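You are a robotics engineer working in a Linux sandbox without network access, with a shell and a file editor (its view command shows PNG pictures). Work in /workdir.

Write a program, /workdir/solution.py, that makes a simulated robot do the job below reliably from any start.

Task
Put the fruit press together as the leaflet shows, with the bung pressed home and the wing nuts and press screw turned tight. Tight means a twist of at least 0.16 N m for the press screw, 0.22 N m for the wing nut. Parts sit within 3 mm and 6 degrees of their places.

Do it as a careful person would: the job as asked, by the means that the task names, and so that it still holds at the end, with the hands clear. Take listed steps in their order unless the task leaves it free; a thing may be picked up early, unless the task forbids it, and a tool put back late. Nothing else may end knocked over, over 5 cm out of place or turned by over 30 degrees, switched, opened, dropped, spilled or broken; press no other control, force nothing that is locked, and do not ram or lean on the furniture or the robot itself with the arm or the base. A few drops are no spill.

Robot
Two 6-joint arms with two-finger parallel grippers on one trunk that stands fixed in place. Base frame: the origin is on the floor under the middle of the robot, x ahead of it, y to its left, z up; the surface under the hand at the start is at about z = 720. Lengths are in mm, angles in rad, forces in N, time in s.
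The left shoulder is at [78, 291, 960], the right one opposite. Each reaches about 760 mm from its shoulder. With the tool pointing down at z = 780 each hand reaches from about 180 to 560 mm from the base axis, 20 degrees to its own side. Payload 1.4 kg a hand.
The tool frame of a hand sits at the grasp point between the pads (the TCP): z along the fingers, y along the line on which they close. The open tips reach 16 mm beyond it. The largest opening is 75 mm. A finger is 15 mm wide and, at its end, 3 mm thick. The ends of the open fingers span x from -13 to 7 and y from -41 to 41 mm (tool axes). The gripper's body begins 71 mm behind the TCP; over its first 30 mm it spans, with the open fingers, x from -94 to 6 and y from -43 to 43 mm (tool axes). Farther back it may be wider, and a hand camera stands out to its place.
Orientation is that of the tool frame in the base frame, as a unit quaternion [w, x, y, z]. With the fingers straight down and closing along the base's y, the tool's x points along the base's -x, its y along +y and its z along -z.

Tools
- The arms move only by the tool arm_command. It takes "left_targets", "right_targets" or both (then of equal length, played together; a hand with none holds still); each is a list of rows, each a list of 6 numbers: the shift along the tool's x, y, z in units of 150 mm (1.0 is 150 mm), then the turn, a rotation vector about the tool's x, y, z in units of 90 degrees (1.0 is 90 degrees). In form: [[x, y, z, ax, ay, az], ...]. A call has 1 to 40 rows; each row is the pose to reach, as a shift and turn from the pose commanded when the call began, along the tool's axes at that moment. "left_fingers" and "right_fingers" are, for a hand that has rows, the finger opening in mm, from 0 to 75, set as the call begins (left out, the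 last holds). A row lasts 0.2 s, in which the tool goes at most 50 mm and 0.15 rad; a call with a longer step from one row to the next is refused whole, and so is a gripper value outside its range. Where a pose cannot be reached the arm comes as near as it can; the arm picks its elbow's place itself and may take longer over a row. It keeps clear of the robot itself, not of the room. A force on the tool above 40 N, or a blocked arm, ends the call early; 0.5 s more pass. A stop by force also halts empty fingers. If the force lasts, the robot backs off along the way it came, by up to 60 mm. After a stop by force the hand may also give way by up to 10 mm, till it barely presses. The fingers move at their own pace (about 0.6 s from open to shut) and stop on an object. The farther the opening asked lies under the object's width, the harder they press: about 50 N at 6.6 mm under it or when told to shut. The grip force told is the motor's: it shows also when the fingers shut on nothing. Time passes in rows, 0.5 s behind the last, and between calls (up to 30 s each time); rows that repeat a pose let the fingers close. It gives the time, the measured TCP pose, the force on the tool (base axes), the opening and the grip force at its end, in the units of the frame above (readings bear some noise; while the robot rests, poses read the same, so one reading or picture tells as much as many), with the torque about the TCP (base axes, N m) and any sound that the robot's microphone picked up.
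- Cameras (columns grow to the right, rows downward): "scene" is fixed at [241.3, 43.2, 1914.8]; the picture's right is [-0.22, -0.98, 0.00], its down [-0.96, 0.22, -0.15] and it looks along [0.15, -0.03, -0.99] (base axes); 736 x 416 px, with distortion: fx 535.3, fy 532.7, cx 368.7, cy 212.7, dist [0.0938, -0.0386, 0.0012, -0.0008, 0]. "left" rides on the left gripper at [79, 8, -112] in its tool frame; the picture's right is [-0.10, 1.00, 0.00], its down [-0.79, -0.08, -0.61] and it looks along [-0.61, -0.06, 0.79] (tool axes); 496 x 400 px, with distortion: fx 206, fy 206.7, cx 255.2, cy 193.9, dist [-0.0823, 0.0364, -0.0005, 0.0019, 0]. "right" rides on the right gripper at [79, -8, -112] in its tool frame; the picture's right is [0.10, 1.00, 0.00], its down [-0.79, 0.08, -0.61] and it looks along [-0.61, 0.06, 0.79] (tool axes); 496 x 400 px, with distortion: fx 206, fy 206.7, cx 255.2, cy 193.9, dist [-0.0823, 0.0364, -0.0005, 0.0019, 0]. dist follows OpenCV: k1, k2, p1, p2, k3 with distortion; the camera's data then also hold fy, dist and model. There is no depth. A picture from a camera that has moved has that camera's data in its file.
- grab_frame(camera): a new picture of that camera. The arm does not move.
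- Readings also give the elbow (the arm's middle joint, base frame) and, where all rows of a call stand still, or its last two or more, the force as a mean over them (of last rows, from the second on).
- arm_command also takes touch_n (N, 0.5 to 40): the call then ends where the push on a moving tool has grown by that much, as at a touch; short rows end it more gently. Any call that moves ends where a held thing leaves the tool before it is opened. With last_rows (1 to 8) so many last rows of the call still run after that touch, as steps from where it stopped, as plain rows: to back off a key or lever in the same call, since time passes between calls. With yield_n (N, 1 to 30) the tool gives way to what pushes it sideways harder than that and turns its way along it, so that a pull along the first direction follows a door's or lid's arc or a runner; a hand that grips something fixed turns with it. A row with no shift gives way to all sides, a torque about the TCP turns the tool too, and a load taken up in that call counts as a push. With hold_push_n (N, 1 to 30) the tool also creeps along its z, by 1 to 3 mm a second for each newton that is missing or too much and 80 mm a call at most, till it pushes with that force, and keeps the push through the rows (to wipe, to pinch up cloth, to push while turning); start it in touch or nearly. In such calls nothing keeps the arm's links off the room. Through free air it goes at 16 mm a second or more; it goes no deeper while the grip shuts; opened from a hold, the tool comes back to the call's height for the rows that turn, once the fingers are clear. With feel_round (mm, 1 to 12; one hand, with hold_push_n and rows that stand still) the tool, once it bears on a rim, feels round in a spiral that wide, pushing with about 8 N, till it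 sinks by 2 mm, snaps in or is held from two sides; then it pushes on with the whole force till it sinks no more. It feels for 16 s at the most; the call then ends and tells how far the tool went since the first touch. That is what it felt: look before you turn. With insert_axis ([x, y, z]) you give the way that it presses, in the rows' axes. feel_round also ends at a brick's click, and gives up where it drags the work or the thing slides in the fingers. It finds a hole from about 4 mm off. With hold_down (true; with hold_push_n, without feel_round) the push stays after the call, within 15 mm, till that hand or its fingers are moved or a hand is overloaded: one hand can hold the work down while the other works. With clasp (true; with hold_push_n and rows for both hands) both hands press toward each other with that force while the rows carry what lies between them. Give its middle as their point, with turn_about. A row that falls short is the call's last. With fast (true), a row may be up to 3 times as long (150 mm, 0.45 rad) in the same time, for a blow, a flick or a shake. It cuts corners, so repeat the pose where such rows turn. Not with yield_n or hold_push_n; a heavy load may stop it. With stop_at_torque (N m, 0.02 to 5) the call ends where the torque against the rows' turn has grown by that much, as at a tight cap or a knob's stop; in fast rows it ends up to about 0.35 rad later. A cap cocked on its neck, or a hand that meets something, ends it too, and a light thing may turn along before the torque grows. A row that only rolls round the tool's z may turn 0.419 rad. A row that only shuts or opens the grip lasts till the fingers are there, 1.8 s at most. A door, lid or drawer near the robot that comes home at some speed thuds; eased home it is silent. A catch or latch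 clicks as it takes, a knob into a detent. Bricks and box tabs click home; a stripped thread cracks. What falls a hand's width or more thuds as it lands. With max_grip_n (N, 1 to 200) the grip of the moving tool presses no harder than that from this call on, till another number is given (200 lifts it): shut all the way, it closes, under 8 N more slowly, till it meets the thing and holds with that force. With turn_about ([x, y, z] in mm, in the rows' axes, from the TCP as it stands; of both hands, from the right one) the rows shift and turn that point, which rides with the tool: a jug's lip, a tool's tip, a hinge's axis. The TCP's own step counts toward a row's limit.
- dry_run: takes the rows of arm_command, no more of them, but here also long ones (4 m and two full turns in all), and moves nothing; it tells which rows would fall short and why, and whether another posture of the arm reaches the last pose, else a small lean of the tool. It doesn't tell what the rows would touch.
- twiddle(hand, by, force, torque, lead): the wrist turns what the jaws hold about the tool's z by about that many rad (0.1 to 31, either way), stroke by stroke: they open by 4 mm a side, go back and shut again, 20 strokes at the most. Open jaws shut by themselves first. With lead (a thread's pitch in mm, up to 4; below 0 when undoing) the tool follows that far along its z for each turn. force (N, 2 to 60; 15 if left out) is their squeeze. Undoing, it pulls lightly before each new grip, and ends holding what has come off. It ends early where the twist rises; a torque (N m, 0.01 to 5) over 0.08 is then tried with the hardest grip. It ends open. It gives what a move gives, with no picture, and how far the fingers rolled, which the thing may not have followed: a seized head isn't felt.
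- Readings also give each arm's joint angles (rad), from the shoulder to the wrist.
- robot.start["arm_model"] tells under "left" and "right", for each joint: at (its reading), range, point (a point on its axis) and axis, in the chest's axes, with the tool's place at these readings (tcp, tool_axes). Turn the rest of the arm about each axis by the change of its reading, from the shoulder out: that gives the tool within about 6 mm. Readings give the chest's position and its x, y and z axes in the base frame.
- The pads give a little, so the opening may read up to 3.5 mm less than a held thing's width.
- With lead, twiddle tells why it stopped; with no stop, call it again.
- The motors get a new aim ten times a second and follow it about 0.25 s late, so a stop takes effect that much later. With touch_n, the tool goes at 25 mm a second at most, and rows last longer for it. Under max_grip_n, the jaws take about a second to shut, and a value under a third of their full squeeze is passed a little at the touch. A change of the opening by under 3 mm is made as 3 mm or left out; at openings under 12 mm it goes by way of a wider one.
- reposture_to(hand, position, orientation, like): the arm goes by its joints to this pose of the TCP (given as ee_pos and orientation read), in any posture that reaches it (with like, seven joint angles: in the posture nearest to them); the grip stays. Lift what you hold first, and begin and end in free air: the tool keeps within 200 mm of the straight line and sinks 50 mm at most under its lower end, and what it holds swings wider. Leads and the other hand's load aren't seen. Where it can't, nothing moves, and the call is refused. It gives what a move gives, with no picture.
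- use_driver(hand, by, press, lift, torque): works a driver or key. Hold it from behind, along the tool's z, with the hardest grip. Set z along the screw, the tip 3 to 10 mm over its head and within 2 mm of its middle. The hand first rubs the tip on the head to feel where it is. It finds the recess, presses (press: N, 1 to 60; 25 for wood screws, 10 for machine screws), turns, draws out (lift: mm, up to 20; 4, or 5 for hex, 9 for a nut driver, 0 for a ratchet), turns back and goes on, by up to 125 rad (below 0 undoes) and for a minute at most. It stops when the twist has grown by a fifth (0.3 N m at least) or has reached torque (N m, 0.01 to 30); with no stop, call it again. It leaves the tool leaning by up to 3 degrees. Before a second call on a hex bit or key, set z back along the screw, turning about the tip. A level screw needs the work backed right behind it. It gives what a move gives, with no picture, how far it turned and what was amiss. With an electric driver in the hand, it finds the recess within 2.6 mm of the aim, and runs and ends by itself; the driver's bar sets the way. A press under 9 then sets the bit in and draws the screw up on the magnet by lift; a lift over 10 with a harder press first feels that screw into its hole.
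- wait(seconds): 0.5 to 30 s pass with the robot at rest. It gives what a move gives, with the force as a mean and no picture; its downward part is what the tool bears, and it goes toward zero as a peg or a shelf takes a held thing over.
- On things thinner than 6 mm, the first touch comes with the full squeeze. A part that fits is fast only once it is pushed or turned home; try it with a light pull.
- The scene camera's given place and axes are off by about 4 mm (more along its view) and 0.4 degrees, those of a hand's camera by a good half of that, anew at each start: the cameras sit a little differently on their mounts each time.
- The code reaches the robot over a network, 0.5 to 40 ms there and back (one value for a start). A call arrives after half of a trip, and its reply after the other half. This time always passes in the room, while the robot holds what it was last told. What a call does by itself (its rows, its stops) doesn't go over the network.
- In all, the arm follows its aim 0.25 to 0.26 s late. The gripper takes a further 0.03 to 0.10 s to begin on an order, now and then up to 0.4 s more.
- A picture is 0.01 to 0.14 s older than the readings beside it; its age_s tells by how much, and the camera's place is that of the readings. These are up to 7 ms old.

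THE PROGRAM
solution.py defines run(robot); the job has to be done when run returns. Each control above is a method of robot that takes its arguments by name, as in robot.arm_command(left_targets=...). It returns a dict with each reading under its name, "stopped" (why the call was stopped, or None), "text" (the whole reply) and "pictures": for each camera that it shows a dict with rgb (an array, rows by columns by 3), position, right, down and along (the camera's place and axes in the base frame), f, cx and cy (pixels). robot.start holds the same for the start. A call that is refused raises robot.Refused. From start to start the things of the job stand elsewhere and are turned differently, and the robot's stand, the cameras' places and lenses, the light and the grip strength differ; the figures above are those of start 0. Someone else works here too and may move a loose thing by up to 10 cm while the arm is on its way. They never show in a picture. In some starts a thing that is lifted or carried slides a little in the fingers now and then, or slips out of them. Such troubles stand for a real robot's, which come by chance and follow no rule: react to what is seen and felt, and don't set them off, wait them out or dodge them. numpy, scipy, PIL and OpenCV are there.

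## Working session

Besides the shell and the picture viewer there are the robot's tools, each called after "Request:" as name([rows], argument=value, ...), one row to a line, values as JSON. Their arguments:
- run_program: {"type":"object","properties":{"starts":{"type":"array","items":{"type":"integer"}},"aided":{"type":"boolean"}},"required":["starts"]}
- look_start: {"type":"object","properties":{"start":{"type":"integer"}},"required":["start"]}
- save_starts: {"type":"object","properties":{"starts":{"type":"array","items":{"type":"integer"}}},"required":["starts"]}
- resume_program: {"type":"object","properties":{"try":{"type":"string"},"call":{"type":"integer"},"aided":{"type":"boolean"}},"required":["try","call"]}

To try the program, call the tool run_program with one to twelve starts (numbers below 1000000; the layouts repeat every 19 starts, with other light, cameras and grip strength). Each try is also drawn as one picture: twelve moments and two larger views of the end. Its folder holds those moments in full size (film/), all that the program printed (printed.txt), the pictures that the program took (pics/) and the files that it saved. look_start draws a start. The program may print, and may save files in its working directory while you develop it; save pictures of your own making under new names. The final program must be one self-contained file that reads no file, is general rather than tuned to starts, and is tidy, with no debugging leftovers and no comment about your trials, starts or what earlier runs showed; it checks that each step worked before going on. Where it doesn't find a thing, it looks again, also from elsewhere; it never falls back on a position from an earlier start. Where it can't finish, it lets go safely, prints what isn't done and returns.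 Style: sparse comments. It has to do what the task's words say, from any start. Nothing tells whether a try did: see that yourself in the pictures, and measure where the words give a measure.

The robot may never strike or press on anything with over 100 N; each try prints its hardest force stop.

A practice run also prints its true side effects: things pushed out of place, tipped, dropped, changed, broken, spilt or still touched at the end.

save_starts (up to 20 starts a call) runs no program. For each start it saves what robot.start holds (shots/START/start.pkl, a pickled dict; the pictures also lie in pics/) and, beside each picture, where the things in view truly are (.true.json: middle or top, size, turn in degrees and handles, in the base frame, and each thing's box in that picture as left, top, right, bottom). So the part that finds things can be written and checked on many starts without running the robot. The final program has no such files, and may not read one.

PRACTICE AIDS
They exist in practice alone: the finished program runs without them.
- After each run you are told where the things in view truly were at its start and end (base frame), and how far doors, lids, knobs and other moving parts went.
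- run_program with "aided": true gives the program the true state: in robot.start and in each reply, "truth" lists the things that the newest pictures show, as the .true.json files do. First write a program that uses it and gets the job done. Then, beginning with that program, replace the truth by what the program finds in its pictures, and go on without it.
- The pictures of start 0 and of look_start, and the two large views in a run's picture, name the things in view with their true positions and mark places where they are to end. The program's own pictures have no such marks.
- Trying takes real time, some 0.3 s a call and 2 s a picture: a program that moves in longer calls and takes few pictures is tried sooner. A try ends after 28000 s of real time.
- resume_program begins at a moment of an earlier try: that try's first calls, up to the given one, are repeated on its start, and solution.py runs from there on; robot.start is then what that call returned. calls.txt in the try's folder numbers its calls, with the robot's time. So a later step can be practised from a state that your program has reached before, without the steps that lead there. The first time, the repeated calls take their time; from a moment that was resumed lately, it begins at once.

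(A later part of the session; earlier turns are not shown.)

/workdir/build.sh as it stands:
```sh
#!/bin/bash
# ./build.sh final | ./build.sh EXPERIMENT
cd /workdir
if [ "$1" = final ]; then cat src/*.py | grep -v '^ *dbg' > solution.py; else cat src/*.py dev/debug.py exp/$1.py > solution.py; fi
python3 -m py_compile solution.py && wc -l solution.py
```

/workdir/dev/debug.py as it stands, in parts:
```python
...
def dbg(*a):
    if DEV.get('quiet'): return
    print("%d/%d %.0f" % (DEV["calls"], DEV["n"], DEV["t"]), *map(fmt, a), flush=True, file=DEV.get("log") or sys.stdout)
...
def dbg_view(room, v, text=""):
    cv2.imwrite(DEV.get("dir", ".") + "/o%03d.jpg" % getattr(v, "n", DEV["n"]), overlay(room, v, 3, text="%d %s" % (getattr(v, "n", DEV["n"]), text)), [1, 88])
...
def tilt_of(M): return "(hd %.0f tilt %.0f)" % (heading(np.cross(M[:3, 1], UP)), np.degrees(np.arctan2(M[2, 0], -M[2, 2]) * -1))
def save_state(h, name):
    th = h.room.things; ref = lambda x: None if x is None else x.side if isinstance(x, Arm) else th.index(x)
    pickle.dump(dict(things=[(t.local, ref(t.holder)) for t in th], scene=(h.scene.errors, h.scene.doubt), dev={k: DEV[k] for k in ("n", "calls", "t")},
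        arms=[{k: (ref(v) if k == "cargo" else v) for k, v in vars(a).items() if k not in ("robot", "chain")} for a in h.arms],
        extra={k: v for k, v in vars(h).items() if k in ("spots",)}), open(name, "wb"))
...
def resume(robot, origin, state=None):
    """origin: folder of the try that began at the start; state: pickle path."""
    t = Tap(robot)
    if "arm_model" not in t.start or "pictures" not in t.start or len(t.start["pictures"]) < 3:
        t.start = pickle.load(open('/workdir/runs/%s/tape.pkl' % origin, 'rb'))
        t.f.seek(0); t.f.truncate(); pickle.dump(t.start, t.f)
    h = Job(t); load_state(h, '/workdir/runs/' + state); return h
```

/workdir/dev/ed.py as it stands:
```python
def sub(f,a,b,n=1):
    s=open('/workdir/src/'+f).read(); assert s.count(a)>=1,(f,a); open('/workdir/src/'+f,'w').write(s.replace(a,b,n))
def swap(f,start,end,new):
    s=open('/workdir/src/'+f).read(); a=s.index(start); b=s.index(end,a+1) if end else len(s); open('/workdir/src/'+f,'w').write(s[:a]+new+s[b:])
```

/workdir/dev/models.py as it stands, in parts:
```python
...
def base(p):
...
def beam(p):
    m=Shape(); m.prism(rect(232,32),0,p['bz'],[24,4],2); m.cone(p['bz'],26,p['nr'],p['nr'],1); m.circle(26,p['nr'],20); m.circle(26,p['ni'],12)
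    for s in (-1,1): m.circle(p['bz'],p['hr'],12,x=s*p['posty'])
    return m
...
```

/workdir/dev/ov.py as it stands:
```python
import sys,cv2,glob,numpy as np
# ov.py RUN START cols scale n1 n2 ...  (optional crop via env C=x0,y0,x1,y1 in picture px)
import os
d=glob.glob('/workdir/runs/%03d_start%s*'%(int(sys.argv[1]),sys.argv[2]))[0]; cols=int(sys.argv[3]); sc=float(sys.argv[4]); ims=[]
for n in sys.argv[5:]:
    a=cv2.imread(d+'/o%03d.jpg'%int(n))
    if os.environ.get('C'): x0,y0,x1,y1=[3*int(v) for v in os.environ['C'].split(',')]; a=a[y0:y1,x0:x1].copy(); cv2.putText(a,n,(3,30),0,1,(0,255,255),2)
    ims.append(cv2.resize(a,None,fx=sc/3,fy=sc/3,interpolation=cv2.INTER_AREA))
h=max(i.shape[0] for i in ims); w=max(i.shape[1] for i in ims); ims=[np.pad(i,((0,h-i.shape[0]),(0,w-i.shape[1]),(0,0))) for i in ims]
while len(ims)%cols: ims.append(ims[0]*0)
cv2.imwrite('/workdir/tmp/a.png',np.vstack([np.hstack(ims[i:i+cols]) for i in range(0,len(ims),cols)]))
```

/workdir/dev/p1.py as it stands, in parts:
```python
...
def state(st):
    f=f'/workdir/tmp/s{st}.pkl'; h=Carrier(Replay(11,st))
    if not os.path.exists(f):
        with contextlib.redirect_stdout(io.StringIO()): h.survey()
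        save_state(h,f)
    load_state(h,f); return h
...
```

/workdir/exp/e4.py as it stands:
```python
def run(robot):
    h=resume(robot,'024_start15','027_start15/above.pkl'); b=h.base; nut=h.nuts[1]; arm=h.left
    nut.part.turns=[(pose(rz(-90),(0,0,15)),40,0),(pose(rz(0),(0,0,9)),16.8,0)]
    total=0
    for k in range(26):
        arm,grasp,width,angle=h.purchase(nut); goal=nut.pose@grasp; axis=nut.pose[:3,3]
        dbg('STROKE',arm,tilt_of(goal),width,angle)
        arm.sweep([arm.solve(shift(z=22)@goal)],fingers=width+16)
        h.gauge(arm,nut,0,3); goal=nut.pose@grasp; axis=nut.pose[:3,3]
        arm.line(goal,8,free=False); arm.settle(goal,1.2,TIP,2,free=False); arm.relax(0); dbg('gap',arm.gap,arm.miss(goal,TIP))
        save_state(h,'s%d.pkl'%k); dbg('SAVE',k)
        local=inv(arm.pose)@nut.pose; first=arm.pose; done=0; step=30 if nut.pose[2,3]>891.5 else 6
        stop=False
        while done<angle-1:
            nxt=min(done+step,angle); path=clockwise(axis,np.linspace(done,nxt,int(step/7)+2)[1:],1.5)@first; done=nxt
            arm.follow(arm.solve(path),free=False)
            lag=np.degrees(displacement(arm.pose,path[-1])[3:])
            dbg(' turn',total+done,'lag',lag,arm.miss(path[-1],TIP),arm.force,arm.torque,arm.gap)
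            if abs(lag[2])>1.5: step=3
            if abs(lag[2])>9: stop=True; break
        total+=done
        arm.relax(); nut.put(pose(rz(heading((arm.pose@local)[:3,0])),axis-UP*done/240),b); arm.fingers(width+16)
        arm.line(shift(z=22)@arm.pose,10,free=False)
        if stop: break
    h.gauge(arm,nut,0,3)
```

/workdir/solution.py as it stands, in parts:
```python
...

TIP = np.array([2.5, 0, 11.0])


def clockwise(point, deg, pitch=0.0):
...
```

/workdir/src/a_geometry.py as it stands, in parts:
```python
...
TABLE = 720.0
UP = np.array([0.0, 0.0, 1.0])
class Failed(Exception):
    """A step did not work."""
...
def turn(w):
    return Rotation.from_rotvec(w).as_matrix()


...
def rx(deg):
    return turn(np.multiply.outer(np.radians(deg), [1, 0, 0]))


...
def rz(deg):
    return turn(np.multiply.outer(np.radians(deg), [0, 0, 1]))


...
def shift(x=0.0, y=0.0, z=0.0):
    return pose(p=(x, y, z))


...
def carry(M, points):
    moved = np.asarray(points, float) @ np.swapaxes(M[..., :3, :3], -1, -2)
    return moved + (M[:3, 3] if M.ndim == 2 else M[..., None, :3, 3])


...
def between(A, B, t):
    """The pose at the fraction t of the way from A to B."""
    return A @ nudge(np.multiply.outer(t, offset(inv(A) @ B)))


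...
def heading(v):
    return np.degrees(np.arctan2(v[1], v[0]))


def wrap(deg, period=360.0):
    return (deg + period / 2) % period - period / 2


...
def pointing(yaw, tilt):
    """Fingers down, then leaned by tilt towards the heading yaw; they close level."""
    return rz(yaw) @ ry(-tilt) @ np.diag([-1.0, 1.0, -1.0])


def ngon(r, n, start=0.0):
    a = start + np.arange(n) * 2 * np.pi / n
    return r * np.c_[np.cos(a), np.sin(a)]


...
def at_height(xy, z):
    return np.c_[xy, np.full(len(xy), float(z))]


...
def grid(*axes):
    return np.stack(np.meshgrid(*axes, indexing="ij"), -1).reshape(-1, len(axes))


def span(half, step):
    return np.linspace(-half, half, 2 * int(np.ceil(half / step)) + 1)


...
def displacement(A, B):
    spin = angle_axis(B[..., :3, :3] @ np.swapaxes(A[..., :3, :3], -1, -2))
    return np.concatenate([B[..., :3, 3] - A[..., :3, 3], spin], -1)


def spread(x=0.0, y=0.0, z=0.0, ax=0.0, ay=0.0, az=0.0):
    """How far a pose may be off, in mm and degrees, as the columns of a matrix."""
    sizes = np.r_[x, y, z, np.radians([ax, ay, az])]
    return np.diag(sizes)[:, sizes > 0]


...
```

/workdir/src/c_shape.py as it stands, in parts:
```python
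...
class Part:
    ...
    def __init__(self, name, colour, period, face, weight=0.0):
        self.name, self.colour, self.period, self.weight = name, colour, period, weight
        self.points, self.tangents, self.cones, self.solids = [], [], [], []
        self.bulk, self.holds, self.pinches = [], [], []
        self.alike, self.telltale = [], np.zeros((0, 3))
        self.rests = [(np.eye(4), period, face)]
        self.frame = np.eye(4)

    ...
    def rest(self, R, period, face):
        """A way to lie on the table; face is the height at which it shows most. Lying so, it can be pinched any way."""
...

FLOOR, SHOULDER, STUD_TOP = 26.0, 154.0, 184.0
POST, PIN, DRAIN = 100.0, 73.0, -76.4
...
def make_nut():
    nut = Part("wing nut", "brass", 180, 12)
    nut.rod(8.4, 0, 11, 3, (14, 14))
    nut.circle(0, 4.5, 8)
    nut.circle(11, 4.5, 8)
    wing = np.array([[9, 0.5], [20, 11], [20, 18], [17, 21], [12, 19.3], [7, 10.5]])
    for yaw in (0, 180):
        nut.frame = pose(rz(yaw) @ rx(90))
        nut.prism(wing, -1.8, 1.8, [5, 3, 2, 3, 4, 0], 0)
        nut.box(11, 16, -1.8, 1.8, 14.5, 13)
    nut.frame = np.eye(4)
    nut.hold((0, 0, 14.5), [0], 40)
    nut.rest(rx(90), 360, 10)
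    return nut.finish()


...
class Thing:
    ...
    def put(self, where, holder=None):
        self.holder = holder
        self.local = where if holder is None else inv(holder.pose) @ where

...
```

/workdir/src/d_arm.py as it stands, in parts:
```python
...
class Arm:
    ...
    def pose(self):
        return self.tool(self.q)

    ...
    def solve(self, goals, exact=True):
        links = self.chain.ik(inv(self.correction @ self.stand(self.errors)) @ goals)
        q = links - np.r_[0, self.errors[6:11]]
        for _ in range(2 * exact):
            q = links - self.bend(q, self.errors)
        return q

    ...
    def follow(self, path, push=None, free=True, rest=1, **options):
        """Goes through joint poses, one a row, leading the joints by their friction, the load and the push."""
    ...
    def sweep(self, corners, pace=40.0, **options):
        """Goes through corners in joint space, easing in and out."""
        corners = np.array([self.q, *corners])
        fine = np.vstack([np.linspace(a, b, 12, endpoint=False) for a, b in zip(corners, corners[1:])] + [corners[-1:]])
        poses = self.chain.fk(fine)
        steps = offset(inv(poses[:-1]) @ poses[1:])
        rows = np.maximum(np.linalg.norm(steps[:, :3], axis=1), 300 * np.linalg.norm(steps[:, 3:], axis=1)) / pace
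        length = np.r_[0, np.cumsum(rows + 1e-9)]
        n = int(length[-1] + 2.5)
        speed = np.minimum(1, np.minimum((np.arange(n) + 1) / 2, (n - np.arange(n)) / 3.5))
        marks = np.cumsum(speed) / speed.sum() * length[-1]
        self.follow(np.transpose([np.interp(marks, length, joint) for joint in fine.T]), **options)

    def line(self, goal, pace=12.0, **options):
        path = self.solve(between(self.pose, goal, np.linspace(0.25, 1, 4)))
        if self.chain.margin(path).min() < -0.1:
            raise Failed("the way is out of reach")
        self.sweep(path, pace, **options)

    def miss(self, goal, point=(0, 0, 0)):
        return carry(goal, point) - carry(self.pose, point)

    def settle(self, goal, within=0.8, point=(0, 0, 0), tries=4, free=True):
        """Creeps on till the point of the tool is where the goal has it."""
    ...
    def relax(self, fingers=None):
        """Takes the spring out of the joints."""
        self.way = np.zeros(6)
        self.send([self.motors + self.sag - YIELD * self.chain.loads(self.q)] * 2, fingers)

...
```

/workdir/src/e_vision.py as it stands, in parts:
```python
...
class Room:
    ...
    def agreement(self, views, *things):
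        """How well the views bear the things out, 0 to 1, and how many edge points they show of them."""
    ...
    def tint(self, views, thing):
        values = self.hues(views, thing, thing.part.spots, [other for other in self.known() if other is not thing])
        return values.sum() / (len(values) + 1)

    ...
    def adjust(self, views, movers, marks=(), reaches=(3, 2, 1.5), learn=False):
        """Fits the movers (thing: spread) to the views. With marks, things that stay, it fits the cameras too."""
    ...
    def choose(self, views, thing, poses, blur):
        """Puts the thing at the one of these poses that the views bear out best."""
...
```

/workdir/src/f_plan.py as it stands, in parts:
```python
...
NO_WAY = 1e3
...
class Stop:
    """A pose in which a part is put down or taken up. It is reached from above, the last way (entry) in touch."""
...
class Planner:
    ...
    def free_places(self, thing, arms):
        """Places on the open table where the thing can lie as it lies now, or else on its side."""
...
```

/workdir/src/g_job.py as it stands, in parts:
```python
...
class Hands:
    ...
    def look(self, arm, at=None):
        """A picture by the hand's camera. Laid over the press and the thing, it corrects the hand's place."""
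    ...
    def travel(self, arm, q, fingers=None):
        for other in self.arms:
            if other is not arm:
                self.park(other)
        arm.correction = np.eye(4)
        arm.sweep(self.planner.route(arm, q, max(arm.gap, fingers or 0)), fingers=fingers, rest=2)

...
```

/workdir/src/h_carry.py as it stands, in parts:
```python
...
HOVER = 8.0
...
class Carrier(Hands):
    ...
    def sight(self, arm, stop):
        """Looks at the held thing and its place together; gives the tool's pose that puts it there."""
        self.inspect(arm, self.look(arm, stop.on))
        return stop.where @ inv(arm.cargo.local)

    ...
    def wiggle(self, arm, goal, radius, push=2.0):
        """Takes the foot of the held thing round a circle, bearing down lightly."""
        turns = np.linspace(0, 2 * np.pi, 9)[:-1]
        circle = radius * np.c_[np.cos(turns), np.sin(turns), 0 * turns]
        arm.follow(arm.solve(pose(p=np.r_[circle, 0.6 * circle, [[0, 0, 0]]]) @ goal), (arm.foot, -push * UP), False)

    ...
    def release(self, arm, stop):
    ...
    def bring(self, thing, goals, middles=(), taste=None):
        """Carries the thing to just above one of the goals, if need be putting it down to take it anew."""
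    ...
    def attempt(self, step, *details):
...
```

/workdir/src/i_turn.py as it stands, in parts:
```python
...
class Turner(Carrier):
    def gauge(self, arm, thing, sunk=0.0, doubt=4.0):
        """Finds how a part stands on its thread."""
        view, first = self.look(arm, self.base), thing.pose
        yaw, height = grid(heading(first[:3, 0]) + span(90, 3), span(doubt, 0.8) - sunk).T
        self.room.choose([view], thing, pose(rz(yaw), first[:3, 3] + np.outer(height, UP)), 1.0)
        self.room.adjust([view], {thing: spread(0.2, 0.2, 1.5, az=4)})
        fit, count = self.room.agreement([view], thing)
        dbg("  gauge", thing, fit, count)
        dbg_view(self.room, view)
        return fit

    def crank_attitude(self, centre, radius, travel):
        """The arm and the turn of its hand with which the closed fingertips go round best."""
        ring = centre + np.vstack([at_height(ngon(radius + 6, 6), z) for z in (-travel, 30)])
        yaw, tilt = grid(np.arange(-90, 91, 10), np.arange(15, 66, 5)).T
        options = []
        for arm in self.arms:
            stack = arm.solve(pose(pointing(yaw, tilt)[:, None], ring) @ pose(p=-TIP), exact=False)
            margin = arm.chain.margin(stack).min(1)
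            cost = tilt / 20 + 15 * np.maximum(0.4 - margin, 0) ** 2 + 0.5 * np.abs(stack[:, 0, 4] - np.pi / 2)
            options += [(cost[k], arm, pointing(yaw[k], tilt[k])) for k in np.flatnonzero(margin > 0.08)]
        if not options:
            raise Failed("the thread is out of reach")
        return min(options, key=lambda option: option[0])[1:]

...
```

Request:
resume_program(try="027_start15", call=179)

```text
start 15: the program crashed; ended at 334 s after 33 calls; force stops 0; side effects: cider nut is still touched; picture: runs/031_start15/film.png
truly, at the start (base frame, mm): strainer disc middle [362.0, 477.0, 730.0], turned -93.0 degrees; basket cage middle [527.0, 370.0, 756.0], turned -107.0 degrees; stave middle [496.0, -82.0, 773.0], turned 0.0 degrees; stave middle [496.0, -124.0, 773.0], turned 0.0 degrees; stave middle [496.0, -166.0, 773.0], turned 0.0 degrees; stave middle [496.0, -208.0, 773.0], turned 0.0 degrees; stave middle [540.0, -82.0, 773.0], turned 0.0 degrees; stave middle [540.0, -124.0, 773.0], turned 0.0 degrees; stave middle [540.0, -166.0, 773.0], turned 0.0 degrees; stave middle [540.0, -208.0, 773.0], turned 0.0 degrees; stave middle [584.0, -82.0, 773.0], turned 0.0 degrees; stave middle [584.0, -124.0, 773.0], turned 0.0 degrees; stave middle [584.0, -166.0, 773.0], turned 0.0 degrees; stave middle [584.0, -208.0, 773.0], turned 0.0 degrees; press ram middle [339.0, 316.0, 764.0], turned -107.0 degrees; cross beam middle [349.0, 46.0, 733.0], turned -83.0 degrees
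truly, at the end (base frame, mm): strainer disc middle [495.0, 110.0, 756.0], turned -89.0 degrees; basket cage middle [495.0, 111.0, 782.0], turned 90.0 degrees; stave middle [496.0, -82.0, 773.0], turned 0.0 degrees; stave middle [496.0, -124.0, 773.0], turned 0.0 degrees; stave middle [496.0, -166.0, 773.0], turned 0.0 degrees; stave middle [496.0, -208.0, 773.0], turned 0.0 degrees; stave middle [540.0, -82.0, 773.0], turned 0.0 degrees; stave middle [540.0, -124.0, 773.0], turned 0.0 degrees; stave middle [540.0, -166.0, 773.0], turned 0.0 degrees; stave middle [540.0, -208.0, 773.0], turned 0.0 degrees; stave middle [584.0, -82.0, 773.0], turned 0.0 degrees; stave middle [584.0, -124.0, 773.0], turned 0.0 degrees; stave middle [584.0, -166.0, 773.0], turned 0.0 degrees; stave middle [584.0, -208.0, 773.0], turned 0.0 degrees; press ram middle [496.0, 111.0, 810.0], turned -105.0 degrees; cross beam middle [495.0, 109.0, 887.0], turned -90.0 degrees
Traceback (most recent call last):
  File "solution.py", line 2098, in run
    arm.follow(arm.solve(path),free=False)
    ~~~~~~~~~~^^^^^^^^^^^^^^^^^^^^^^^^^^^^
  File "solution.py", line 734, in follow
    self.send(aims, **options)
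    ~~~~~~~~~^^^^^^^^^^^^^^^^^
  File "solution.py", line 700, in send
    raise Failed("the arm was stopped")
<run_path>.Failed: the arm was stopped
```

```bash
cd /workdir; grep 'STROKE\|gauge\|gap\|SOUND\|STOP' runs/031_start15/log.txt | cut -d' ' -f1,3- | sed 's/wing nut//;s/slant 0.0//' | paste - - - | tr -s ' \t' ' '; grep 'turn\|SOUND' runs/031_start15/log.txt | tail -40 | cut -d' ' -f1,3-
```

```text
179/51 STROKE left (hd 15 tilt 40) 16.80 112.50 181/52 gauge [494.8 -0.1 897.4 yaw 14.3 ] 0.57 78 184/52 gap 15.90 [ 0.43 1.44 -0.19]
191/52 STROKE left (hd -8 tilt 40) 40 90.00 193/53 gauge [494.8 0.1 896.9 yaw -91.1 ] 0.63 85 196/53 gap 38.60 [ 0.03 0.67 -0.53]
202/53 STROKE left (hd -1 tilt 40) 16.80 97.50 204/54 gauge [494.8 0.1 896.9 yaw 157.5 ] 0.25 75 208/54 gap 14.90 [0.7 1.94 0.09]
211/54 STOPPED None ['row 5 (row 5: joint 4 at its end (1 is at the shoulder); short by 3.0 mm and 0.017 rad)'] 
185/52  turn 30 lag [ 0.16 -0.29 -0.52] [-0.73  0.39  0.13] [ 2.7 -1.9  0.3] [-0.09 -0.02  0.06] 15.90
186/52  turn 60 lag [ 0.15 -0.2  -0.74] [-0.48  1.38  0.22] [-3.6  2.   0. ] [-0.08 -0.03  0.07] 15.90
187/52  turn 90 lag [ 0.14 -0.18 -0.67] [-0.34  2.09 -0.22] [-3.2  1.5 -0.5] [-0.02  0.12  0.08] 15.90
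188/52  turn 112.50 lag [ 0.22 -0.36 -0.47] [ 0.27  2.57 -0.62] [-4.6  0.3  0.6] [0.1  0.09 0.09] 15.90
197/53  turn 142.50 lag [ 0.08 -0.07 -0.12] [0.07 0.51 0.91] [ 3.5 -2.6  0.5] [0.12 0.03 0.05] 38.60
198/53  turn 172.50 lag [ 0.09 -0.04 -0.37] [0.34 1.33 0.83] [-2.9  2.4  0.7] [-0.02  0.02  0.07] 38.60
199/53  turn 202.50 lag [-0.28 -0.16 -0.39] [0.99 1.88 0.26] [-4.1  0.6  0.2] [0.1  0.08 0.07] 38.60
209/54  turn 232.50 lag [ 0.37 -0.04 -0.74] [-0.81  0.45 -0.49] [-3.4  0.9 -0.5] [-0.01  0.11  0.08] 14.60
210/54  turn 262.50 lag [ 0.59  0.15 -0.81] [-0.48  1.39 -0.89] [-2.9  0.7 -0.2] [0.05 0.18 0.05] 14.60
```

```bash
cd /workdir; grep 'camera' runs/031_start15/log.txt; C=160,150,340,300 python3 dev/ov.py 31 15 3 2.5 52 53 54
```

```text
181/52 286   camera [ 0.2  -1.22 -1.1 ] [ 0.02  0.19 -0.02] 256.83 281.76 {}
193/53 304   camera [-0.17 -0.73 -1.27] [0.11 0.05 0.05] 184.08 186.77 {}
204/54 321   camera [-0.18 -0.77 -1.5 ] [ 0.02  0.01 -0.06] 198.09 197.37 {}
```

View /workdir/tmp/a.png

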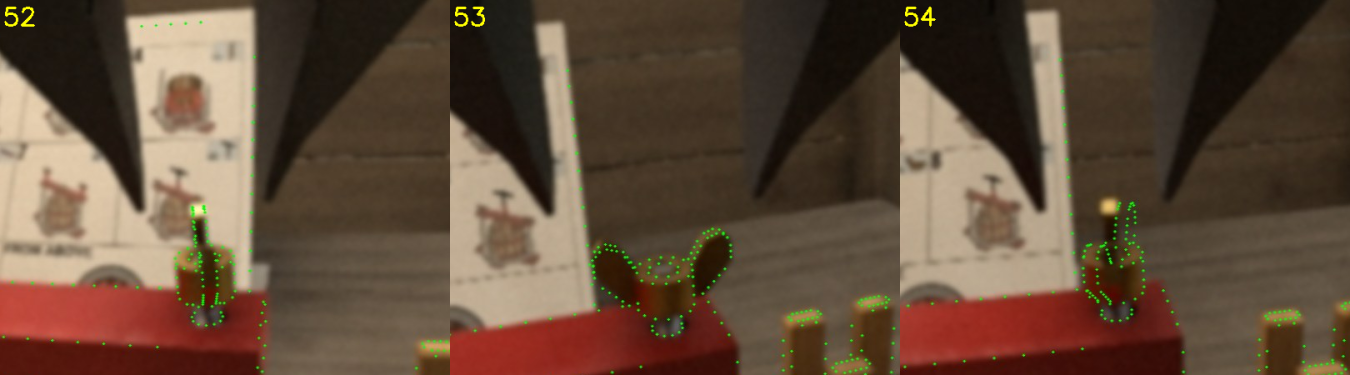

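```bash
cd /workdir; PYTHONPATH=dev python3 - <<'EOF'
from ed import *
swap('i_turn.py','    def gauge','    def crank_attitude','''    def gauge(self, arm, thing, doubt=2.0):
        """Finds how a part stands on its thread."""
        room, view, first, results = self.room, self.look(arm, self.base), thing.pose, []
        for yaw in wrap(np.arange(0, 180, 15), 180):
            thing.put(first @ pose(rz(yaw)), thing.holder)
            turns, heights = grid(span(6, 3), span(doubt, 0.8)).T
            room.choose([view], thing, thing.pose @ pose(rz(turns), np.outer(heights, UP)), 1.0)
            room.adjust([view], {thing: spread(z=1.5, az=3)}, reaches=(2, 1.5))
            results.append((room.agreement([view], thing)[0] + 0.1 * (yaw == 0), thing.local))
            if results[0][0] > 0.62:
                break
        fit, thing.local = max(results, key=lambda result: result[0])
        dbg("  gauge", thing, fit, len(results))
        dbg_view(room, view)
        return fit

''')
EOF
sed -i 's/h.gauge(arm,nut,0,3)/h.gauge(arm,nut)/; s/first=arm.pose; done=0;/first=arm.pose; angle=h.stroke_room(arm,first[None],axis)[0]; done=0;/; s/step=30 if/step=45 if/' exp/e4.py; ./build.sh e4
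```

```text
2112 solution.py
```

Request:
resume_program(try="027_start15", call=179)

```text
start 15: the program crashed; ended at 760 s after 342 calls; force stops 0; side effects: none; picture: runs/032_start15/film.png
truly, at the start (base frame, mm): strainer disc middle [362.0, 477.0, 730.0], turned -93.0 degrees; basket cage middle [527.0, 370.0, 756.0], turned -107.0 degrees; stave middle [496.0, -82.0, 773.0], turned 0.0 degrees; stave middle [496.0, -124.0, 773.0], turned 0.0 degrees; stave middle [496.0, -166.0, 773.0], turned 0.0 degrees; stave middle [496.0, -208.0, 773.0], turned 0.0 degrees; stave middle [540.0, -82.0, 773.0], turned 0.0 degrees; stave middle [540.0, -124.0, 773.0], turned 0.0 degrees; stave middle [540.0, -166.0, 773.0], turned 0.0 degrees; stave middle [540.0, -208.0, 773.0], turned 0.0 degrees; stave middle [584.0, -82.0, 773.0], turned 0.0 degrees; stave middle [584.0, -124.0, 773.0], turned 0.0 degrees; stave middle [584.0, -166.0, 773.0], turned 0.0 degrees; stave middle [584.0, -208.0, 773.0], turned 0.0 degrees; press ram middle [339.0, 316.0, 764.0], turned -107.0 degrees; cross beam middle [349.0, 46.0, 733.0], turned -83.0 degrees
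truly, at the end (base frame, mm): strainer disc middle [495.0, 110.0, 756.0], turned -89.0 degrees; basket cage middle [495.0, 111.0, 782.0], turned 90.0 degrees; stave middle [496.0, -82.0, 773.0], turned 0.0 degrees; stave middle [496.0, -124.0, 773.0], turned 0.0 degrees; stave middle [496.0, -166.0, 773.0], turned 0.0 degrees; stave middle [496.0, -208.0, 773.0], turned 0.0 degrees; stave middle [540.0, -82.0, 773.0], turned 0.0 degrees; stave middle [540.0, -124.0, 773.0], turned 0.0 degrees; stave middle [540.0, -166.0, 773.0], turned 0.0 degrees; stave middle [540.0, -208.0, 773.0], turned 0.0 degrees; stave middle [584.0, -82.0, 773.0], turned 0.0 degrees; stave middle [584.0, -124.0, 773.0], turned 0.0 degrees; stave middle [584.0, -166.0, 773.0], turned 0.0 degrees; stave middle [584.0, -208.0, 773.0], turned 0.0 degrees; press ram middle [496.0, 111.0, 810.0], turned -105.0 degrees; cross beam middle [495.0, 109.0, 887.0], turned -90.0 degrees
Traceback (most recent call last):
  File "solution.py", line 2097, in run
    arm.line(goal,8,free=False); arm.settle(goal,1.2,TIP,2,free=False); arm.relax(0); dbg('gap',arm.gap,arm.miss(goal,TIP))
    ~~~~~~~~^^^^^^^^^^^^^^^^^^^
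  File "solution.py", line 758, in line
    raise Failed("the way is out of reach")
<run_path>.Failed: the way is out of reach
```

```bash
cd /workdir; grep 'STROKE\|gauge\|gap\|SOUND\|STOP' runs/032_start15/log.txt | cut -d' ' -f1,3- | sed 's/wing nut//;s/slant 0.0//' | paste - - - | tr -s ' \t' ' '; grep 'turn\|SOUND' runs/032_start15/log.txt | tail -40 | cut -d' ' -f1,3-
```

```text
179/51 STROKE left (hd 15 tilt 40) 16.80 112.50 181/52 gauge [494.7 -0.0 897.5 yaw 14.5 ] 0.68 1 183/52 gap 15.90 [-0.53 0.7 -1.87]
189/52 STROKE left (hd -8 tilt 40) 40 90.00 191/53 gauge [494.7 -0.0 897.1 yaw -91.5 ] 0.73 1 195/53 gap 38.60 [1.68 0.18 5.32]
201/53 STROKE left (hd -9 tilt 40) 16.80 90.00 203/54 gauge [494.7 -0.0 896.7 yaw 167.7 ] 0.40 12 205/54 gap 15.70 [1.39 0.73 0.37]
210/54 STROKE left (hd -5 tilt 45) 40 97.50 212/55 gauge [494.7 -0.0 896.4 yaw 89.8 ] 0.73 1 214/55 gap 38.60 [ 0.29 0.28 -2.52]
220/55 STROKE left (hd -8 tilt 35) 16.80 90.00 222/56 gauge [494.7 -0.0 896.0 yaw -13.3 ] 0.45 12 225/56 gap 15.90 [ 0.31 1.71 -2.62]
230/56 STROKE left (hd -5 tilt 45) 40 97.50 232/57 gauge [494.7 -0.0 895.5 yaw -90.6 ] 0.72 1 235/57 gap 38.60 [-0.38 0.07 -1.14]
241/57 STROKE left (hd -8 tilt 50) 16.80 97.50 243/58 gauge [494.7 -0.0 895.3 yaw 177.7 ] 0.43 12 246/58 gap 15.40 [-0.12 -0.83 -2.23]
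252/58 STROKE left (hd -10 tilt 40) 40 90.00 254/59 gauge [494.7 -0.0 894.8 yaw 59.5 ] 0.52 12 257/59 gap 38.90 [1.47 0.99 1.17]
262/59 STROKE left (hd -8 tilt 50) 16.80 97.50 264/60 gauge [494.7 -0.0 895.1 yaw -8.4 ] 0.53 12 266/60 gap 15.90 [ 0.25 0.76 -2.2 ]
271/60 STROKE left (hd -8 tilt 40) 40 90.00 273/61 gauge [494.7 -0.0 894.6 yaw -91.5 ] 0.70 1 276/61 gap 38.90 [-0.12 -0.01 0.17]
282/61 STROKE left (hd -9 tilt 40) 16.80 90.00 284/62 gauge [494.7 -0.0 894.0 yaw 167.0 ] 0.42 12 288/62 gap 15.10 [-2.69 1.77 -4.04]
293/62 STROKE left (hd -6 tilt 45) 40 97.50 295/63 gauge [494.7 -0.0 893.7 yaw 84.4 ] 0.67 1 298/63 gap 38.90 [-0.58 0.14 -1.37]
304/63 STROKE left (hd -13 tilt 45) 16.80 90.00 306/64 gauge [494.7 -0.0 893.6 yaw -13.5 ] 0.51 12 310/64 gap 15.90 [-0.35 -1.14 -3.09]
315/64 STROKE left (hd -13 tilt 45) 40 90.00 317/65 gauge [494.7 -0.0 893.0 yaw -97.3 ] 0.67 1 321/65 gap 38.60 [ 1.27 -0.53 1.97]
326/65 STROKE left (hd -7 tilt 35) 16.80 90.00 328/66 gauge [494.7 -0.0 892.7 yaw 168.9 ] 0.50 12 330/66 gap 15.90 [1.25 1.08 0.87]
335/66 STROKE left (hd -3 tilt 40) 40 97.50 337/67 gauge [494.7 -0.0 892.3 yaw 90.3 ] 0.70 1 339/67 gap 38.90 [-0.64 0.62 -3.13]
345/67 STROKE left (hd -7 tilt 45) 16.80 97.50 347/68 gauge [494.7 -0.0 892.6 yaw -10.2 ] 0.54 12 349/68 gap 15.90 [-0.55 0.81 -1.62]
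354/68 STROKE left (hd -10 tilt 40) 40 90.00 356/69 gauge [494.7 -0.0 891.8 yaw -97.4 ] 0.68 1 358/69 gap 38.90 [-0.17 0.52 -2.53]
363/69 STROKE left (hd -7 tilt 45) 16.80 97.50 365/70 gauge [494.7 -0.0 891.7 yaw 172.9 ] 0.42 12 367/70 gap 15.90 [ 0.16 0.19 -2.49]
372/70 STROKE left (hd -7 tilt 35) 40 90.00 374/71 gauge [494.7 -0.0 891.3 yaw 88.7 ] 0.72 1 376/71 gap 38.90 [-1.36 -0.74 -1.9 ]
394/71 STROKE left (hd -1 tilt 40) 16.80 97.50 396/72 gauge [494.7 -0.0 890.6 yaw 4.6 ] 0.47 12 398/72 gap 15.40 [0.24 0.16 0.39]
419/72 STROKE left (hd -10 tilt 40) 40 90.00 421/73 gauge [494.7 -0.0 890.3 yaw -118.7 ] 0.49 12 423/73 gap 38.90 [ 1.83 0.84 -0.1 ]
438/73 STROKE left (hd -6 tilt 45) 16.80 97.50 440/74 gauge [494.7 -0.0 890.3 yaw 173.4 ] 0.40 12 442/74 gap 15.90 [-0.52 -0.03 -2.6 ]
462/74 STROKE left (hd -14 tilt 45) 40 90.00 464/75 gauge [494.7 -0.0 889.5 yaw 78.8 ] 0.66 1 466/75 gap 38.60 [0.37 0.04 0. ]
486/75 STROKE left (hd -10 tilt 40) 16.80 90.00 488/76 gauge [494.7 -0.0 890.0 yaw -4.7 ] 0.43 12 490/76 gap 15.70 [-1. -0.83 -0.29]
519/76 STROKE left (hd 7 tilt 50) 40 112.50 521/77 gauge [494.7 -0.0 889.9 yaw -44.1 ] 0.49 12 
470/75  turn 2116.50 lag [ 0.03 -0.17 -0.48] [0.33 0.56 0.69] [ 2.1 -2.   0.3] [-0.05  0.05  0.06] 38.60
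471/75  turn 2122.50 lag [ 0.06 -0.03 -0.55] [0.57 0.84 0.88] [-2.3  0.6  0.3] [-0.02 -0.02  0.07] 38.60
472/75  turn 2128.50 lag [ 0.04 -0.1  -0.51] [0.62 0.86 0.81] [-2.9  1.   0.5] [-0.03  0.04  0.08] 38.60
473/75  turn 2134.50 lag [ 0.08 -0.04 -0.45] [0.6  0.73 0.81] [-2.   1.5  0.4] [ 0.07 -0.01  0.05] 38.60
474/75  turn 2140.50 lag [ 0.08 -0.05 -0.49] [0.6  0.8  0.73] [-2.5  0.4 -0.1] [0.07 0.07 0.09] 38.60
475/75  turn 2146.50 lag [ 0.06 -0.1  -0.32] [0.93 0.98 0.65] [-2.5  0.2  0.1] [0.09 0.02 0.07] 38.60
476/75  turn 2152.50 lag [-0.04 -0.09 -0.57] [1.01 0.88 0.48] [-2.8 -0.1  0. ] [ 0.06 -0.01  0.15] 38.60
477/75  turn 2158.50 lag [-0.26 -0.2  -0.82] [0.96 0.76 0.25] [-3.9  0.   0.2] [ 0.03 -0.09  0.3 ] 38.60
478/75  turn 2164.50 lag [-0.03 -0.51 -1.38] [1.13 0.95 0.18] [-4.5  0.3 -0.4] [ 0.05 -0.08  0.46] 38.90
479/75  turn 2170.50 lag [-0.04 -1.02 -1.87] [1.04 1.2  0.27] [-4.3  0.8 -0.3] [0.08 0.   0.55] 38.90
480/75  turn 2173.50 lag [-0.15 -1.24 -1.73] [1.18 0.89 0.23] [-3.8  0.   0.5] [ 0.09 -0.03  0.55] 38.90
481/75  turn 2176.50 lag [-0.33 -1.28 -2.02] [1.27 0.65 0.05] [-4.7 -0.5 -0.3] [0.07 0.05 0.58] 38.90
482/75  turn 2179.50 lag [ 0.09 -1.05 -1.71] [ 1.15 -0.02  0.05] [-4.4 -0.1  0. ] [0.06 0.1  0.43] 38.60
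483/75  turn 2182.50 lag [-0.31 -1.28 -1.24] [1.12 0.06 0.04] [-5.   0.2  0.3] [0.11 0.11 0.38] 38.60
491/76  turn 2188.50 lag [ 0.42  0.27 -0.33] [0.68 1.06 0.83] [ 2.5 -3.  -0.4] [0.04 0.06 0.06] 15.40
492/76  turn 2194.50 lag [0.36 0.09 0.06] [0.62 1.28 0.77] [ 3.1 -2.2 -0.2] [-0.04  0.06 -0.04] 15.10
493/76  turn 2200.50 lag [ 0.29 -0.05 -0.77] [0.49 1.37 0.68] [ 2.5 -2.8 -0.7] [0.07 0.05 0.24] 14.60
494/76  turn 2206.50 lag [ 0.54 -0.12 -2.56] [0.45 1.57 0.71] [ 2.3 -4.1 -0.1] [0.29 0.   0.69] 14.90
495/76  turn 2209.50 lag [ 0.63 -0.35 -2.94] [0.44 1.6  0.75] [ 0.7 -3.2  0.7] [ 0.33 -0.08  0.74] 15.10
496/76  turn 2212.50 lag [ 0.72 -0.28 -3.33] [0.73 1.79 0.97] [ 2.6 -4.7  1. ] [0.28 0.09 0.84] 15.10
497/76  turn 2215.50 lag [ 0.78 -0.42 -3.35] [0.95 1.65 0.96] [-3.1 -2.7 -3.4] [ 0.3  -0.12  0.86] 15.10
498/76  turn 2218.50 lag [ 0.84 -0.37 -3.91] [0.85 1.71 0.61] [-3.8 -2.7 -0.3] [0.36 0.   0.93] 15.10
499/76  turn 2221.50 lag [ 0.74 -0.46 -4.25] [0.76 1.73 0.59] [-3.4 -2.1 -0.4] [ 0.31 -0.11  1.  ] 15.10
500/76  turn 2224.50 lag [ 0.55 -0.89 -4.43] [0.8  1.72 0.46] [-5.1 -2.2 -0.2] [ 0.31 -0.16  1.09] 15.10
501/76  turn 2227.50 lag [ 0.48 -1.11 -5.01] [0.9  1.7  0.45] [-4.7 -1.9  0.4] [ 0.32 -0.05  1.17] 15.40
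502/76  turn 2230.50 lag [ 0.52 -1.6  -5.52] [0.99 1.68 0.29] [-5.  -0.9 -0.1] [ 0.3  -0.05  1.24] 15.40
503/76  turn 2233.50 lag [ 0.45 -1.6  -5.98] [1.07 1.3  0.25] [-4.1 -3.4  0.1] [0.5  0.18 1.24] 15.40
504/76  turn 2236.50 lag [ 0.38 -1.87 -6.26] [1.11 1.22 0.1 ] [-3.1 -3.7 -0.2] [0.59 0.18 1.37] 15.40
505/76  turn 2239.50 lag [ 0.33 -1.82 -6.34] [1.12 1.16 0.04] [-3.8 -4.8  0.6] [0.58 0.2  1.47] 15.70
506/76  turn 2242.50 lag [ 0.1  -2.1  -6.81] [ 1.25  1.14 -0.07] [-3.3 -3.4  0.2] [0.62 0.16 1.46] 15.70
507/76  turn 2245.50 lag [-0.06 -2.5  -6.96] [1.32 1.46 0.07] [-3.6 -4.1 -0.1] [0.6  0.17 1.55] 15.90
508/76  turn 2248.50 lag [-0.29 -2.73 -7.15] [ 1.44  1.27 -0.05] [-4.6 -3.5  0.7] [0.66 0.18 1.62] 15.90
509/76  turn 2251.50 lag [-0.5  -3.27 -7.38] [ 1.51  1.29 -0.4 ] [-3.8 -4.5  0.4] [0.66 0.22 1.68] 16.20
510/76  turn 2254.50 lag [-0.48 -3.23 -7.61] [ 1.41  1.13 -0.95] [-4.4 -4.5 -0.7] [0.66 0.22 1.72] 16.20
511/76  turn 2257.50 lag [-0.46 -3.83 -7.95] [ 1.36  1.46 -1.62] [-4.5 -3.9  0.3] [0.57 0.38 1.74] 16.50
512/76  turn 2260.50 lag [-0.2  -4.06 -7.88] [ 1.19  1.36 -2.24] [-3.  -4.  -0.4] [0.49 0.47 1.64] 17.00
513/76  turn 2263.50 lag [-0.19 -4.23 -8.07] [ 1.36  0.91 -2.99] [-3.5 -4.   1.2] [0.45 0.48 1.69] 17.60
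514/76  turn 2266.50 lag [-0.16 -4.19 -8.18] [ 0.93  0.85 -3.65] [-3.9 -3.3 -0.2] [0.47 0.48 1.77] 17.80
515/76  turn 2269.50 lag [-0.05 -4.49 -8.06] [ 0.81  0.63 -4.44] [-2.  -2.4  0.2] [0.44 0.63 1.73] 18.40
516/76  turn 2272.50 lag [-0.09 -4.39 -8.4 ] [ 0.75  0.53 -5.07] [-3.1 -3.4  0.9] [0.47 0.65 1.82] 18.60
```

```bash
cd /workdir
cat > src/i_turn.py <<'EOF'


# ---------------------------------------------------------------- turning

TIP = np.array([2.5, 0, 11.0])


def clockwise(point, deg, pitch=0.0):
    """The motion of a right-hand thread that stands upright at the point."""
    return pose(rz(-deg), point - np.multiply.outer(deg, UP) * pitch / 360) @ pose(p=-point)


class Turner(Carrier):
    def captive(self, arm):
        """Whether the foot of the held thing is kept from going to and fro."""
        here, places = arm.pose, []
        for way in (5, -5):
            arm.follow([arm.solve(here @ shift(y=way))], free=False, rest=2)
            places.append(carry(arm.pose, arm.foot))
        dbg("  play", places[0] - places[1])
        return np.linalg.norm(places[0] - places[1]) < 4.5

    def enter(self, arm, stop, goal):
        """Sets the held thing into a narrow seat, trying round the place where it is seen."""
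        for aside in np.r_[[[0, 0]] * 2, ngon(1.6, 4), ngon(2.8, 6, 0.5)]:
            aim = shift(*aside, -1) @ goal
            arm.settle(shift(z=stop.entry + 4) @ aim, 0.6, arm.foot)
            arm.line(aim, 4, free=False)
            dbg("  down", arm.miss(goal, arm.foot))
            self.wiggle(arm, aim, 2.0, 3.0)
            dbg("  pushed", arm.miss(goal, arm.foot))
            if -arm.miss(goal, arm.foot)[2] < stop.entry - 1.5 and self.captive(arm):
                return arm.follow([arm.solve(aim)], (arm.foot, -3 * UP), False)
            arm.line(shift(z=stop.entry + HOVER) @ goal, 6, free=False)
            goal = self.sight(arm, stop)
        raise Failed(f"the {arm.cargo.part.name} doesn't go in")

    def gauge(self, arm, thing, turns=(0,), doubt=2.0):
        """Finds how a part stands on its thread, trying these turns from where it is believed."""
        room, view, first, results = self.room, self.look(arm, self.base), thing.pose, []
        for yaw in turns:
            thing.put(first @ pose(rz(yaw)), thing.holder)
            spins, heights = grid(span(6, 3) if len(turns) > 1 else [0], span(doubt, 0.8)).T
            room.choose([view], thing, thing.pose @ pose(rz(spins), np.outer(heights, UP)), 1.0)
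            room.adjust([view], {thing: spread(z=1.5, az=3)}, reaches=(2, 1.5))
            results.append((room.agreement([view], thing)[0], thing.local))
        fit, thing.local = max(results, key=lambda result: result[0])
        dbg("  gauge", thing, fit, room.tint([view], thing))
        dbg_view(room, view)
        return fit

    def stroke_room(self, arm, tools, axis):
        """How far clockwise the arm can turn these tool poses about the axis."""
        paths = clockwise(axis, np.arange(0, 181, 7.5)) @ tools[:, None]
        margins = arm.chain.margin(arm.solve(np.array([paths, shift(z=15) @ paths]), exact=False)).min(0)
        return np.cumprod(margins > 0.1, 1)[:, 1:].sum(1) * 7.5

    def purchase(self, thing):
        """The hold on a part on its thread that gives the longest stroke: arm, grasp and width."""
        options, tilts = [], np.arange(15, 46, 5.0)
        for arm, (frame, width), flip in itertools.product(self.arms, thing.part.twists, (0, 180)):
            grasps = frame @ pose(pointing(flip, tilts)) @ pose(p=-TIP)
            angles = self.stroke_room(arm, thing.pose @ grasps, thing.pose[:3, 3])
            far = np.linalg.norm(arm.pose[:3, 3] - thing.middle) > 150
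            options += [(angle - tilt / 2 - 25 * far, arm, grasp, width) for angle, tilt, grasp in zip(angles, tilts, grasps)]
        return max(options, key=lambda option: option[0])[1:]

    def stroke(self, arm, thing, step, push):
        """Turns the gripped part as far as the arm can, step by step. Tells the twist felt after each."""
        first, axis, gap, twists = arm.pose, thing.pose[:3, 3], arm.gap, []
        reach = self.stroke_room(arm, first[None], axis)[0]
        for begin in np.arange(0, reach, step):
            end = min(begin + step, reach)
            path = clockwise(axis, np.linspace(begin, end, int((end - begin) / 7.6) + 2)[1:], thing.part.pitch) @ first
            arm.follow(arm.solve(path), (TIP, -push * UP), False)
            twists.append(arm.torque[2])
            dbg("  twist", end, arm.torque[2], np.degrees(displacement(arm.pose, path[-1])[5]), arm.gap)
            if arm.torque[2] > TIGHT or abs(arm.gap - gap) > 1.5:
                break
        turned = -heading(arm.pose[:3, :3] @ first[:3, :3].T @ [1, 0, 0]) % 360
        thing.put(clockwise(axis, turned if turned < 270 else 0, thing.part.pitch) @ thing.pose, thing.holder)
        return twists

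    def wind(self, nut, seat):
        """Turns a nut down to the seat's height and tight, taking it by the tips and by the hub in turn."""
        for count in range(60):
            arm, grasp, width = self.purchase(nut)
            above = shift(z=12) @ nut.pose @ grasp
            dbg("STROKE", arm, tilt_of(above), width)
            if np.linalg.norm(displacement(arm.pose, above) * np.repeat([1, 15], 3)) > 65 or not count:
                self.travel(arm, arm.solve(shift(z=20) @ above), 62)
            else:
                arm.line(above, 40)
            self.gauge(arm, nut)
            arm.line(nut.pose @ grasp, 8, free=False)
            arm.settle(nut.pose @ grasp, 1.5, TIP, 2, free=False)
            arm.relax(0)
            dbg("  gap", arm.gap, arm.miss(nut.pose @ grasp, TIP))
            left = nut.pose[2, 3] - seat
            twists = self.stroke(arm, nut, 180 if left > 1.3 else 12, 3.0 * (count < 4)) if abs(arm.gap + 1 - width) < 3 else []
            arm.relax(62)
            if twists and max(twists) > TIGHT and left < 2:
                return arm.line(shift(z=40) @ arm.pose, 10, free=False)
        raise Failed("the wing nut doesn't get tight")

    def crank_attitude(self, centre, radius, travel):
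        """The arm and the turn of its hand with which the closed fingertips go round best."""
        ring = centre + np.vstack([at_height(ngon(radius + 6, 6), z) for z in (-travel, 30)])
        yaw, tilt = grid(np.arange(-90, 91, 10), np.arange(15, 66, 5)).T
        options = []
        for arm in self.arms:
            stack = arm.solve(pose(pointing(yaw, tilt)[:, None], ring) @ pose(p=-TIP), exact=False)
            margin = arm.chain.margin(stack).min(1)
            cost = tilt / 20 + 15 * np.maximum(0.4 - margin, 0) ** 2 + 0.5 * np.abs(stack[:, 0, 4] - np.pi / 2)
            options += [(cost[k], arm, pointing(yaw[k], tilt[k])) for k in np.flatnonzero(margin > 0.08)]
        if not options:
            raise Failed("the thread is out of reach")
        return min(options, key=lambda option: option[0])[1:]
EOF
PYTHONPATH=dev python3 - <<'EOF'
from ed import *
sub('i_turn.py','TIP = np.array([2.5, 0, 11.0])\n','TIP = np.array([2.5, 0, 11.0])\nTIGHT = 0.5\n')
sub('c_shape.py','''        self.bulk, self.holds, self.pinches = [], [], []
''','''        self.bulk, self.holds, self.pinches, self.twists, self.pitch = [], [], [], [], 0.0
''')
sub('c_shape.py','''    nut.rest(rx(90), 360, 10)
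''','''    nut.twists, nut.pitch = [(pose(rz(90), 15 * UP), 40), (shift(z=9), 16.8)], 1.25
    nut.rest(rx(90), 360, 10)
''')
sub('c_shape.py','FLOOR, SHOULDER, STUD_TOP = 26.0, 154.0, 184.0','FLOOR, SHOULDER, BEAM_TOP, STUD_TOP = 26.0, 154.0, 169.5, 184.0')
sub('d_arm.py','''        path = self.solve(between(self.pose, goal, np.linspace(0.25, 1, 4)))
''','''        n = 4 + int(6 * np.linalg.norm(displacement(self.pose, goal)[3:]))
        path = self.solve(between(self.pose, goal, np.arange(1, n + 1) / n))
''')
sub('d_arm.py','fine = np.vstack([np.linspace(a, b, 12, endpoint=False)','fine = np.vstack([np.linspace(a, b, 12, endpoint=False)')
open('/workdir/src/j_steps.py','a').write('''
    def fit_nut(self, side):
        stud = carry(self.base.pose, [0, side * POST, STUD_TOP])
        nut = min(self.nuts, key=lambda nut: np.linalg.norm(nut.middle - stud) + NO_WAY * (nut.holder is self.base and np.linalg.norm(nut.middle - stud) > 30))
        if nut.holder is not self.base:
            goals = [Stop(pose(rz(yaw), (0, side * POST, STUD_TOP - 7)), self.base, 7) for yaw in range(0, 360, 15)]
            arm, stop, goal = self.bring(nut, goals, self.planner.free_places(nut, self.arms))
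            self.enter(arm, stop, goal)
            self.release(arm, stop)
        self.wind(nut, TABLE + BEAM_TOP)
''')
EOF
cat > exp/e5.py <<'EOF'

def run(robot):
    h=resume(robot,'024_start15','024_start15/beam.pkl')
    for side in (1,-1):
        h.attempt(h.fit_nut,side); dbg('SAVE nut',side); save_state(h,'nut%d.pkl'%side)
EOF
./build.sh e5
```

```text
2163 solution.py
```

Request:
resume_program(try="024_start15", call=145)

```text
start 15: the program crashed; ended at 593 s after 209 calls; force stops 0; side effects: none; picture: runs/033_start15/film.png
truly, at the start (base frame, mm): strainer disc middle [362.0, 477.0, 730.0], turned -93.0 degrees; basket cage middle [527.0, 370.0, 756.0], turned -107.0 degrees; stave middle [496.0, -82.0, 773.0], turned 0.0 degrees; stave middle [496.0, -124.0, 773.0], turned 0.0 degrees; stave middle [496.0, -166.0, 773.0], turned 0.0 degrees; stave middle [496.0, -208.0, 773.0], turned 0.0 degrees; stave middle [540.0, -82.0, 773.0], turned 0.0 degrees; stave middle [540.0, -124.0, 773.0], turned 0.0 degrees; stave middle [540.0, -166.0, 773.0], turned 0.0 degrees; stave middle [540.0, -208.0, 773.0], turned 0.0 degrees; stave middle [584.0, -82.0, 773.0], turned 0.0 degrees; stave middle [584.0, -124.0, 773.0], turned 0.0 degrees; stave middle [584.0, -166.0, 773.0], turned 0.0 degrees; stave middle [584.0, -208.0, 773.0], turned 0.0 degrees; press ram middle [339.0, 316.0, 764.0], turned -107.0 degrees; cross beam middle [349.0, 46.0, 733.0], turned -83.0 degrees
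truly, at the end (base frame, mm): strainer disc middle [495.0, 110.0, 756.0], turned -89.0 degrees; basket cage middle [495.0, 111.0, 782.0], turned 90.0 degrees; stave middle [496.0, -82.0, 773.0], turned 0.0 degrees; stave middle [496.0, -124.0, 773.0], turned 0.0 degrees; stave middle [496.0, -166.0, 773.0], turned 0.0 degrees; stave middle [496.0, -208.0, 773.0], turned 0.0 degrees; stave middle [540.0, -82.0, 773.0], turned 0.0 degrees; stave middle [540.0, -124.0, 773.0], turned 0.0 degrees; stave middle [540.0, -166.0, 773.0], turned 0.0 degrees; stave middle [540.0, -208.0, 773.0], turned 0.0 degrees; stave middle [584.0, -82.0, 773.0], turned 0.0 degrees; stave middle [584.0, -124.0, 773.0], turned 0.0 degrees; stave middle [584.0, -166.0, 773.0], turned 0.0 degrees; stave middle [584.0, -208.0, 773.0], turned 0.0 degrees; press ram middle [496.0, 111.0, 810.0], turned -105.0 degrees; cross beam middle [496.0, 110.0, 887.0], turned -90.0 degrees
Traceback (most recent call last):
  File "solution.py", line 2163, in run
    h.attempt(h.fit_nut,side); dbg('SAVE nut',side); save_state(h,'nut%d.pkl'%side)
    ~~~~~~~~~^^^^^^^^^^^^^^^^
  File "solution.py", line 1911, in attempt
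    return step(*details)
  File "solution.py", line 2089, in fit_nut
    self.wind(nut, TABLE + BEAM_TOP)
    ~~~~~~~~~^^^^^^^^^^^^^^^^^^^^^^^
  File "solution.py", line 2009, in wind
    arm.line(above, 40)
    ~~~~~~~~^^^^^^^^^^^
  File "solution.py", line 760, in line
    raise Failed("the way is out of reach")
<run_path>.Failed: the way is out of reach
```

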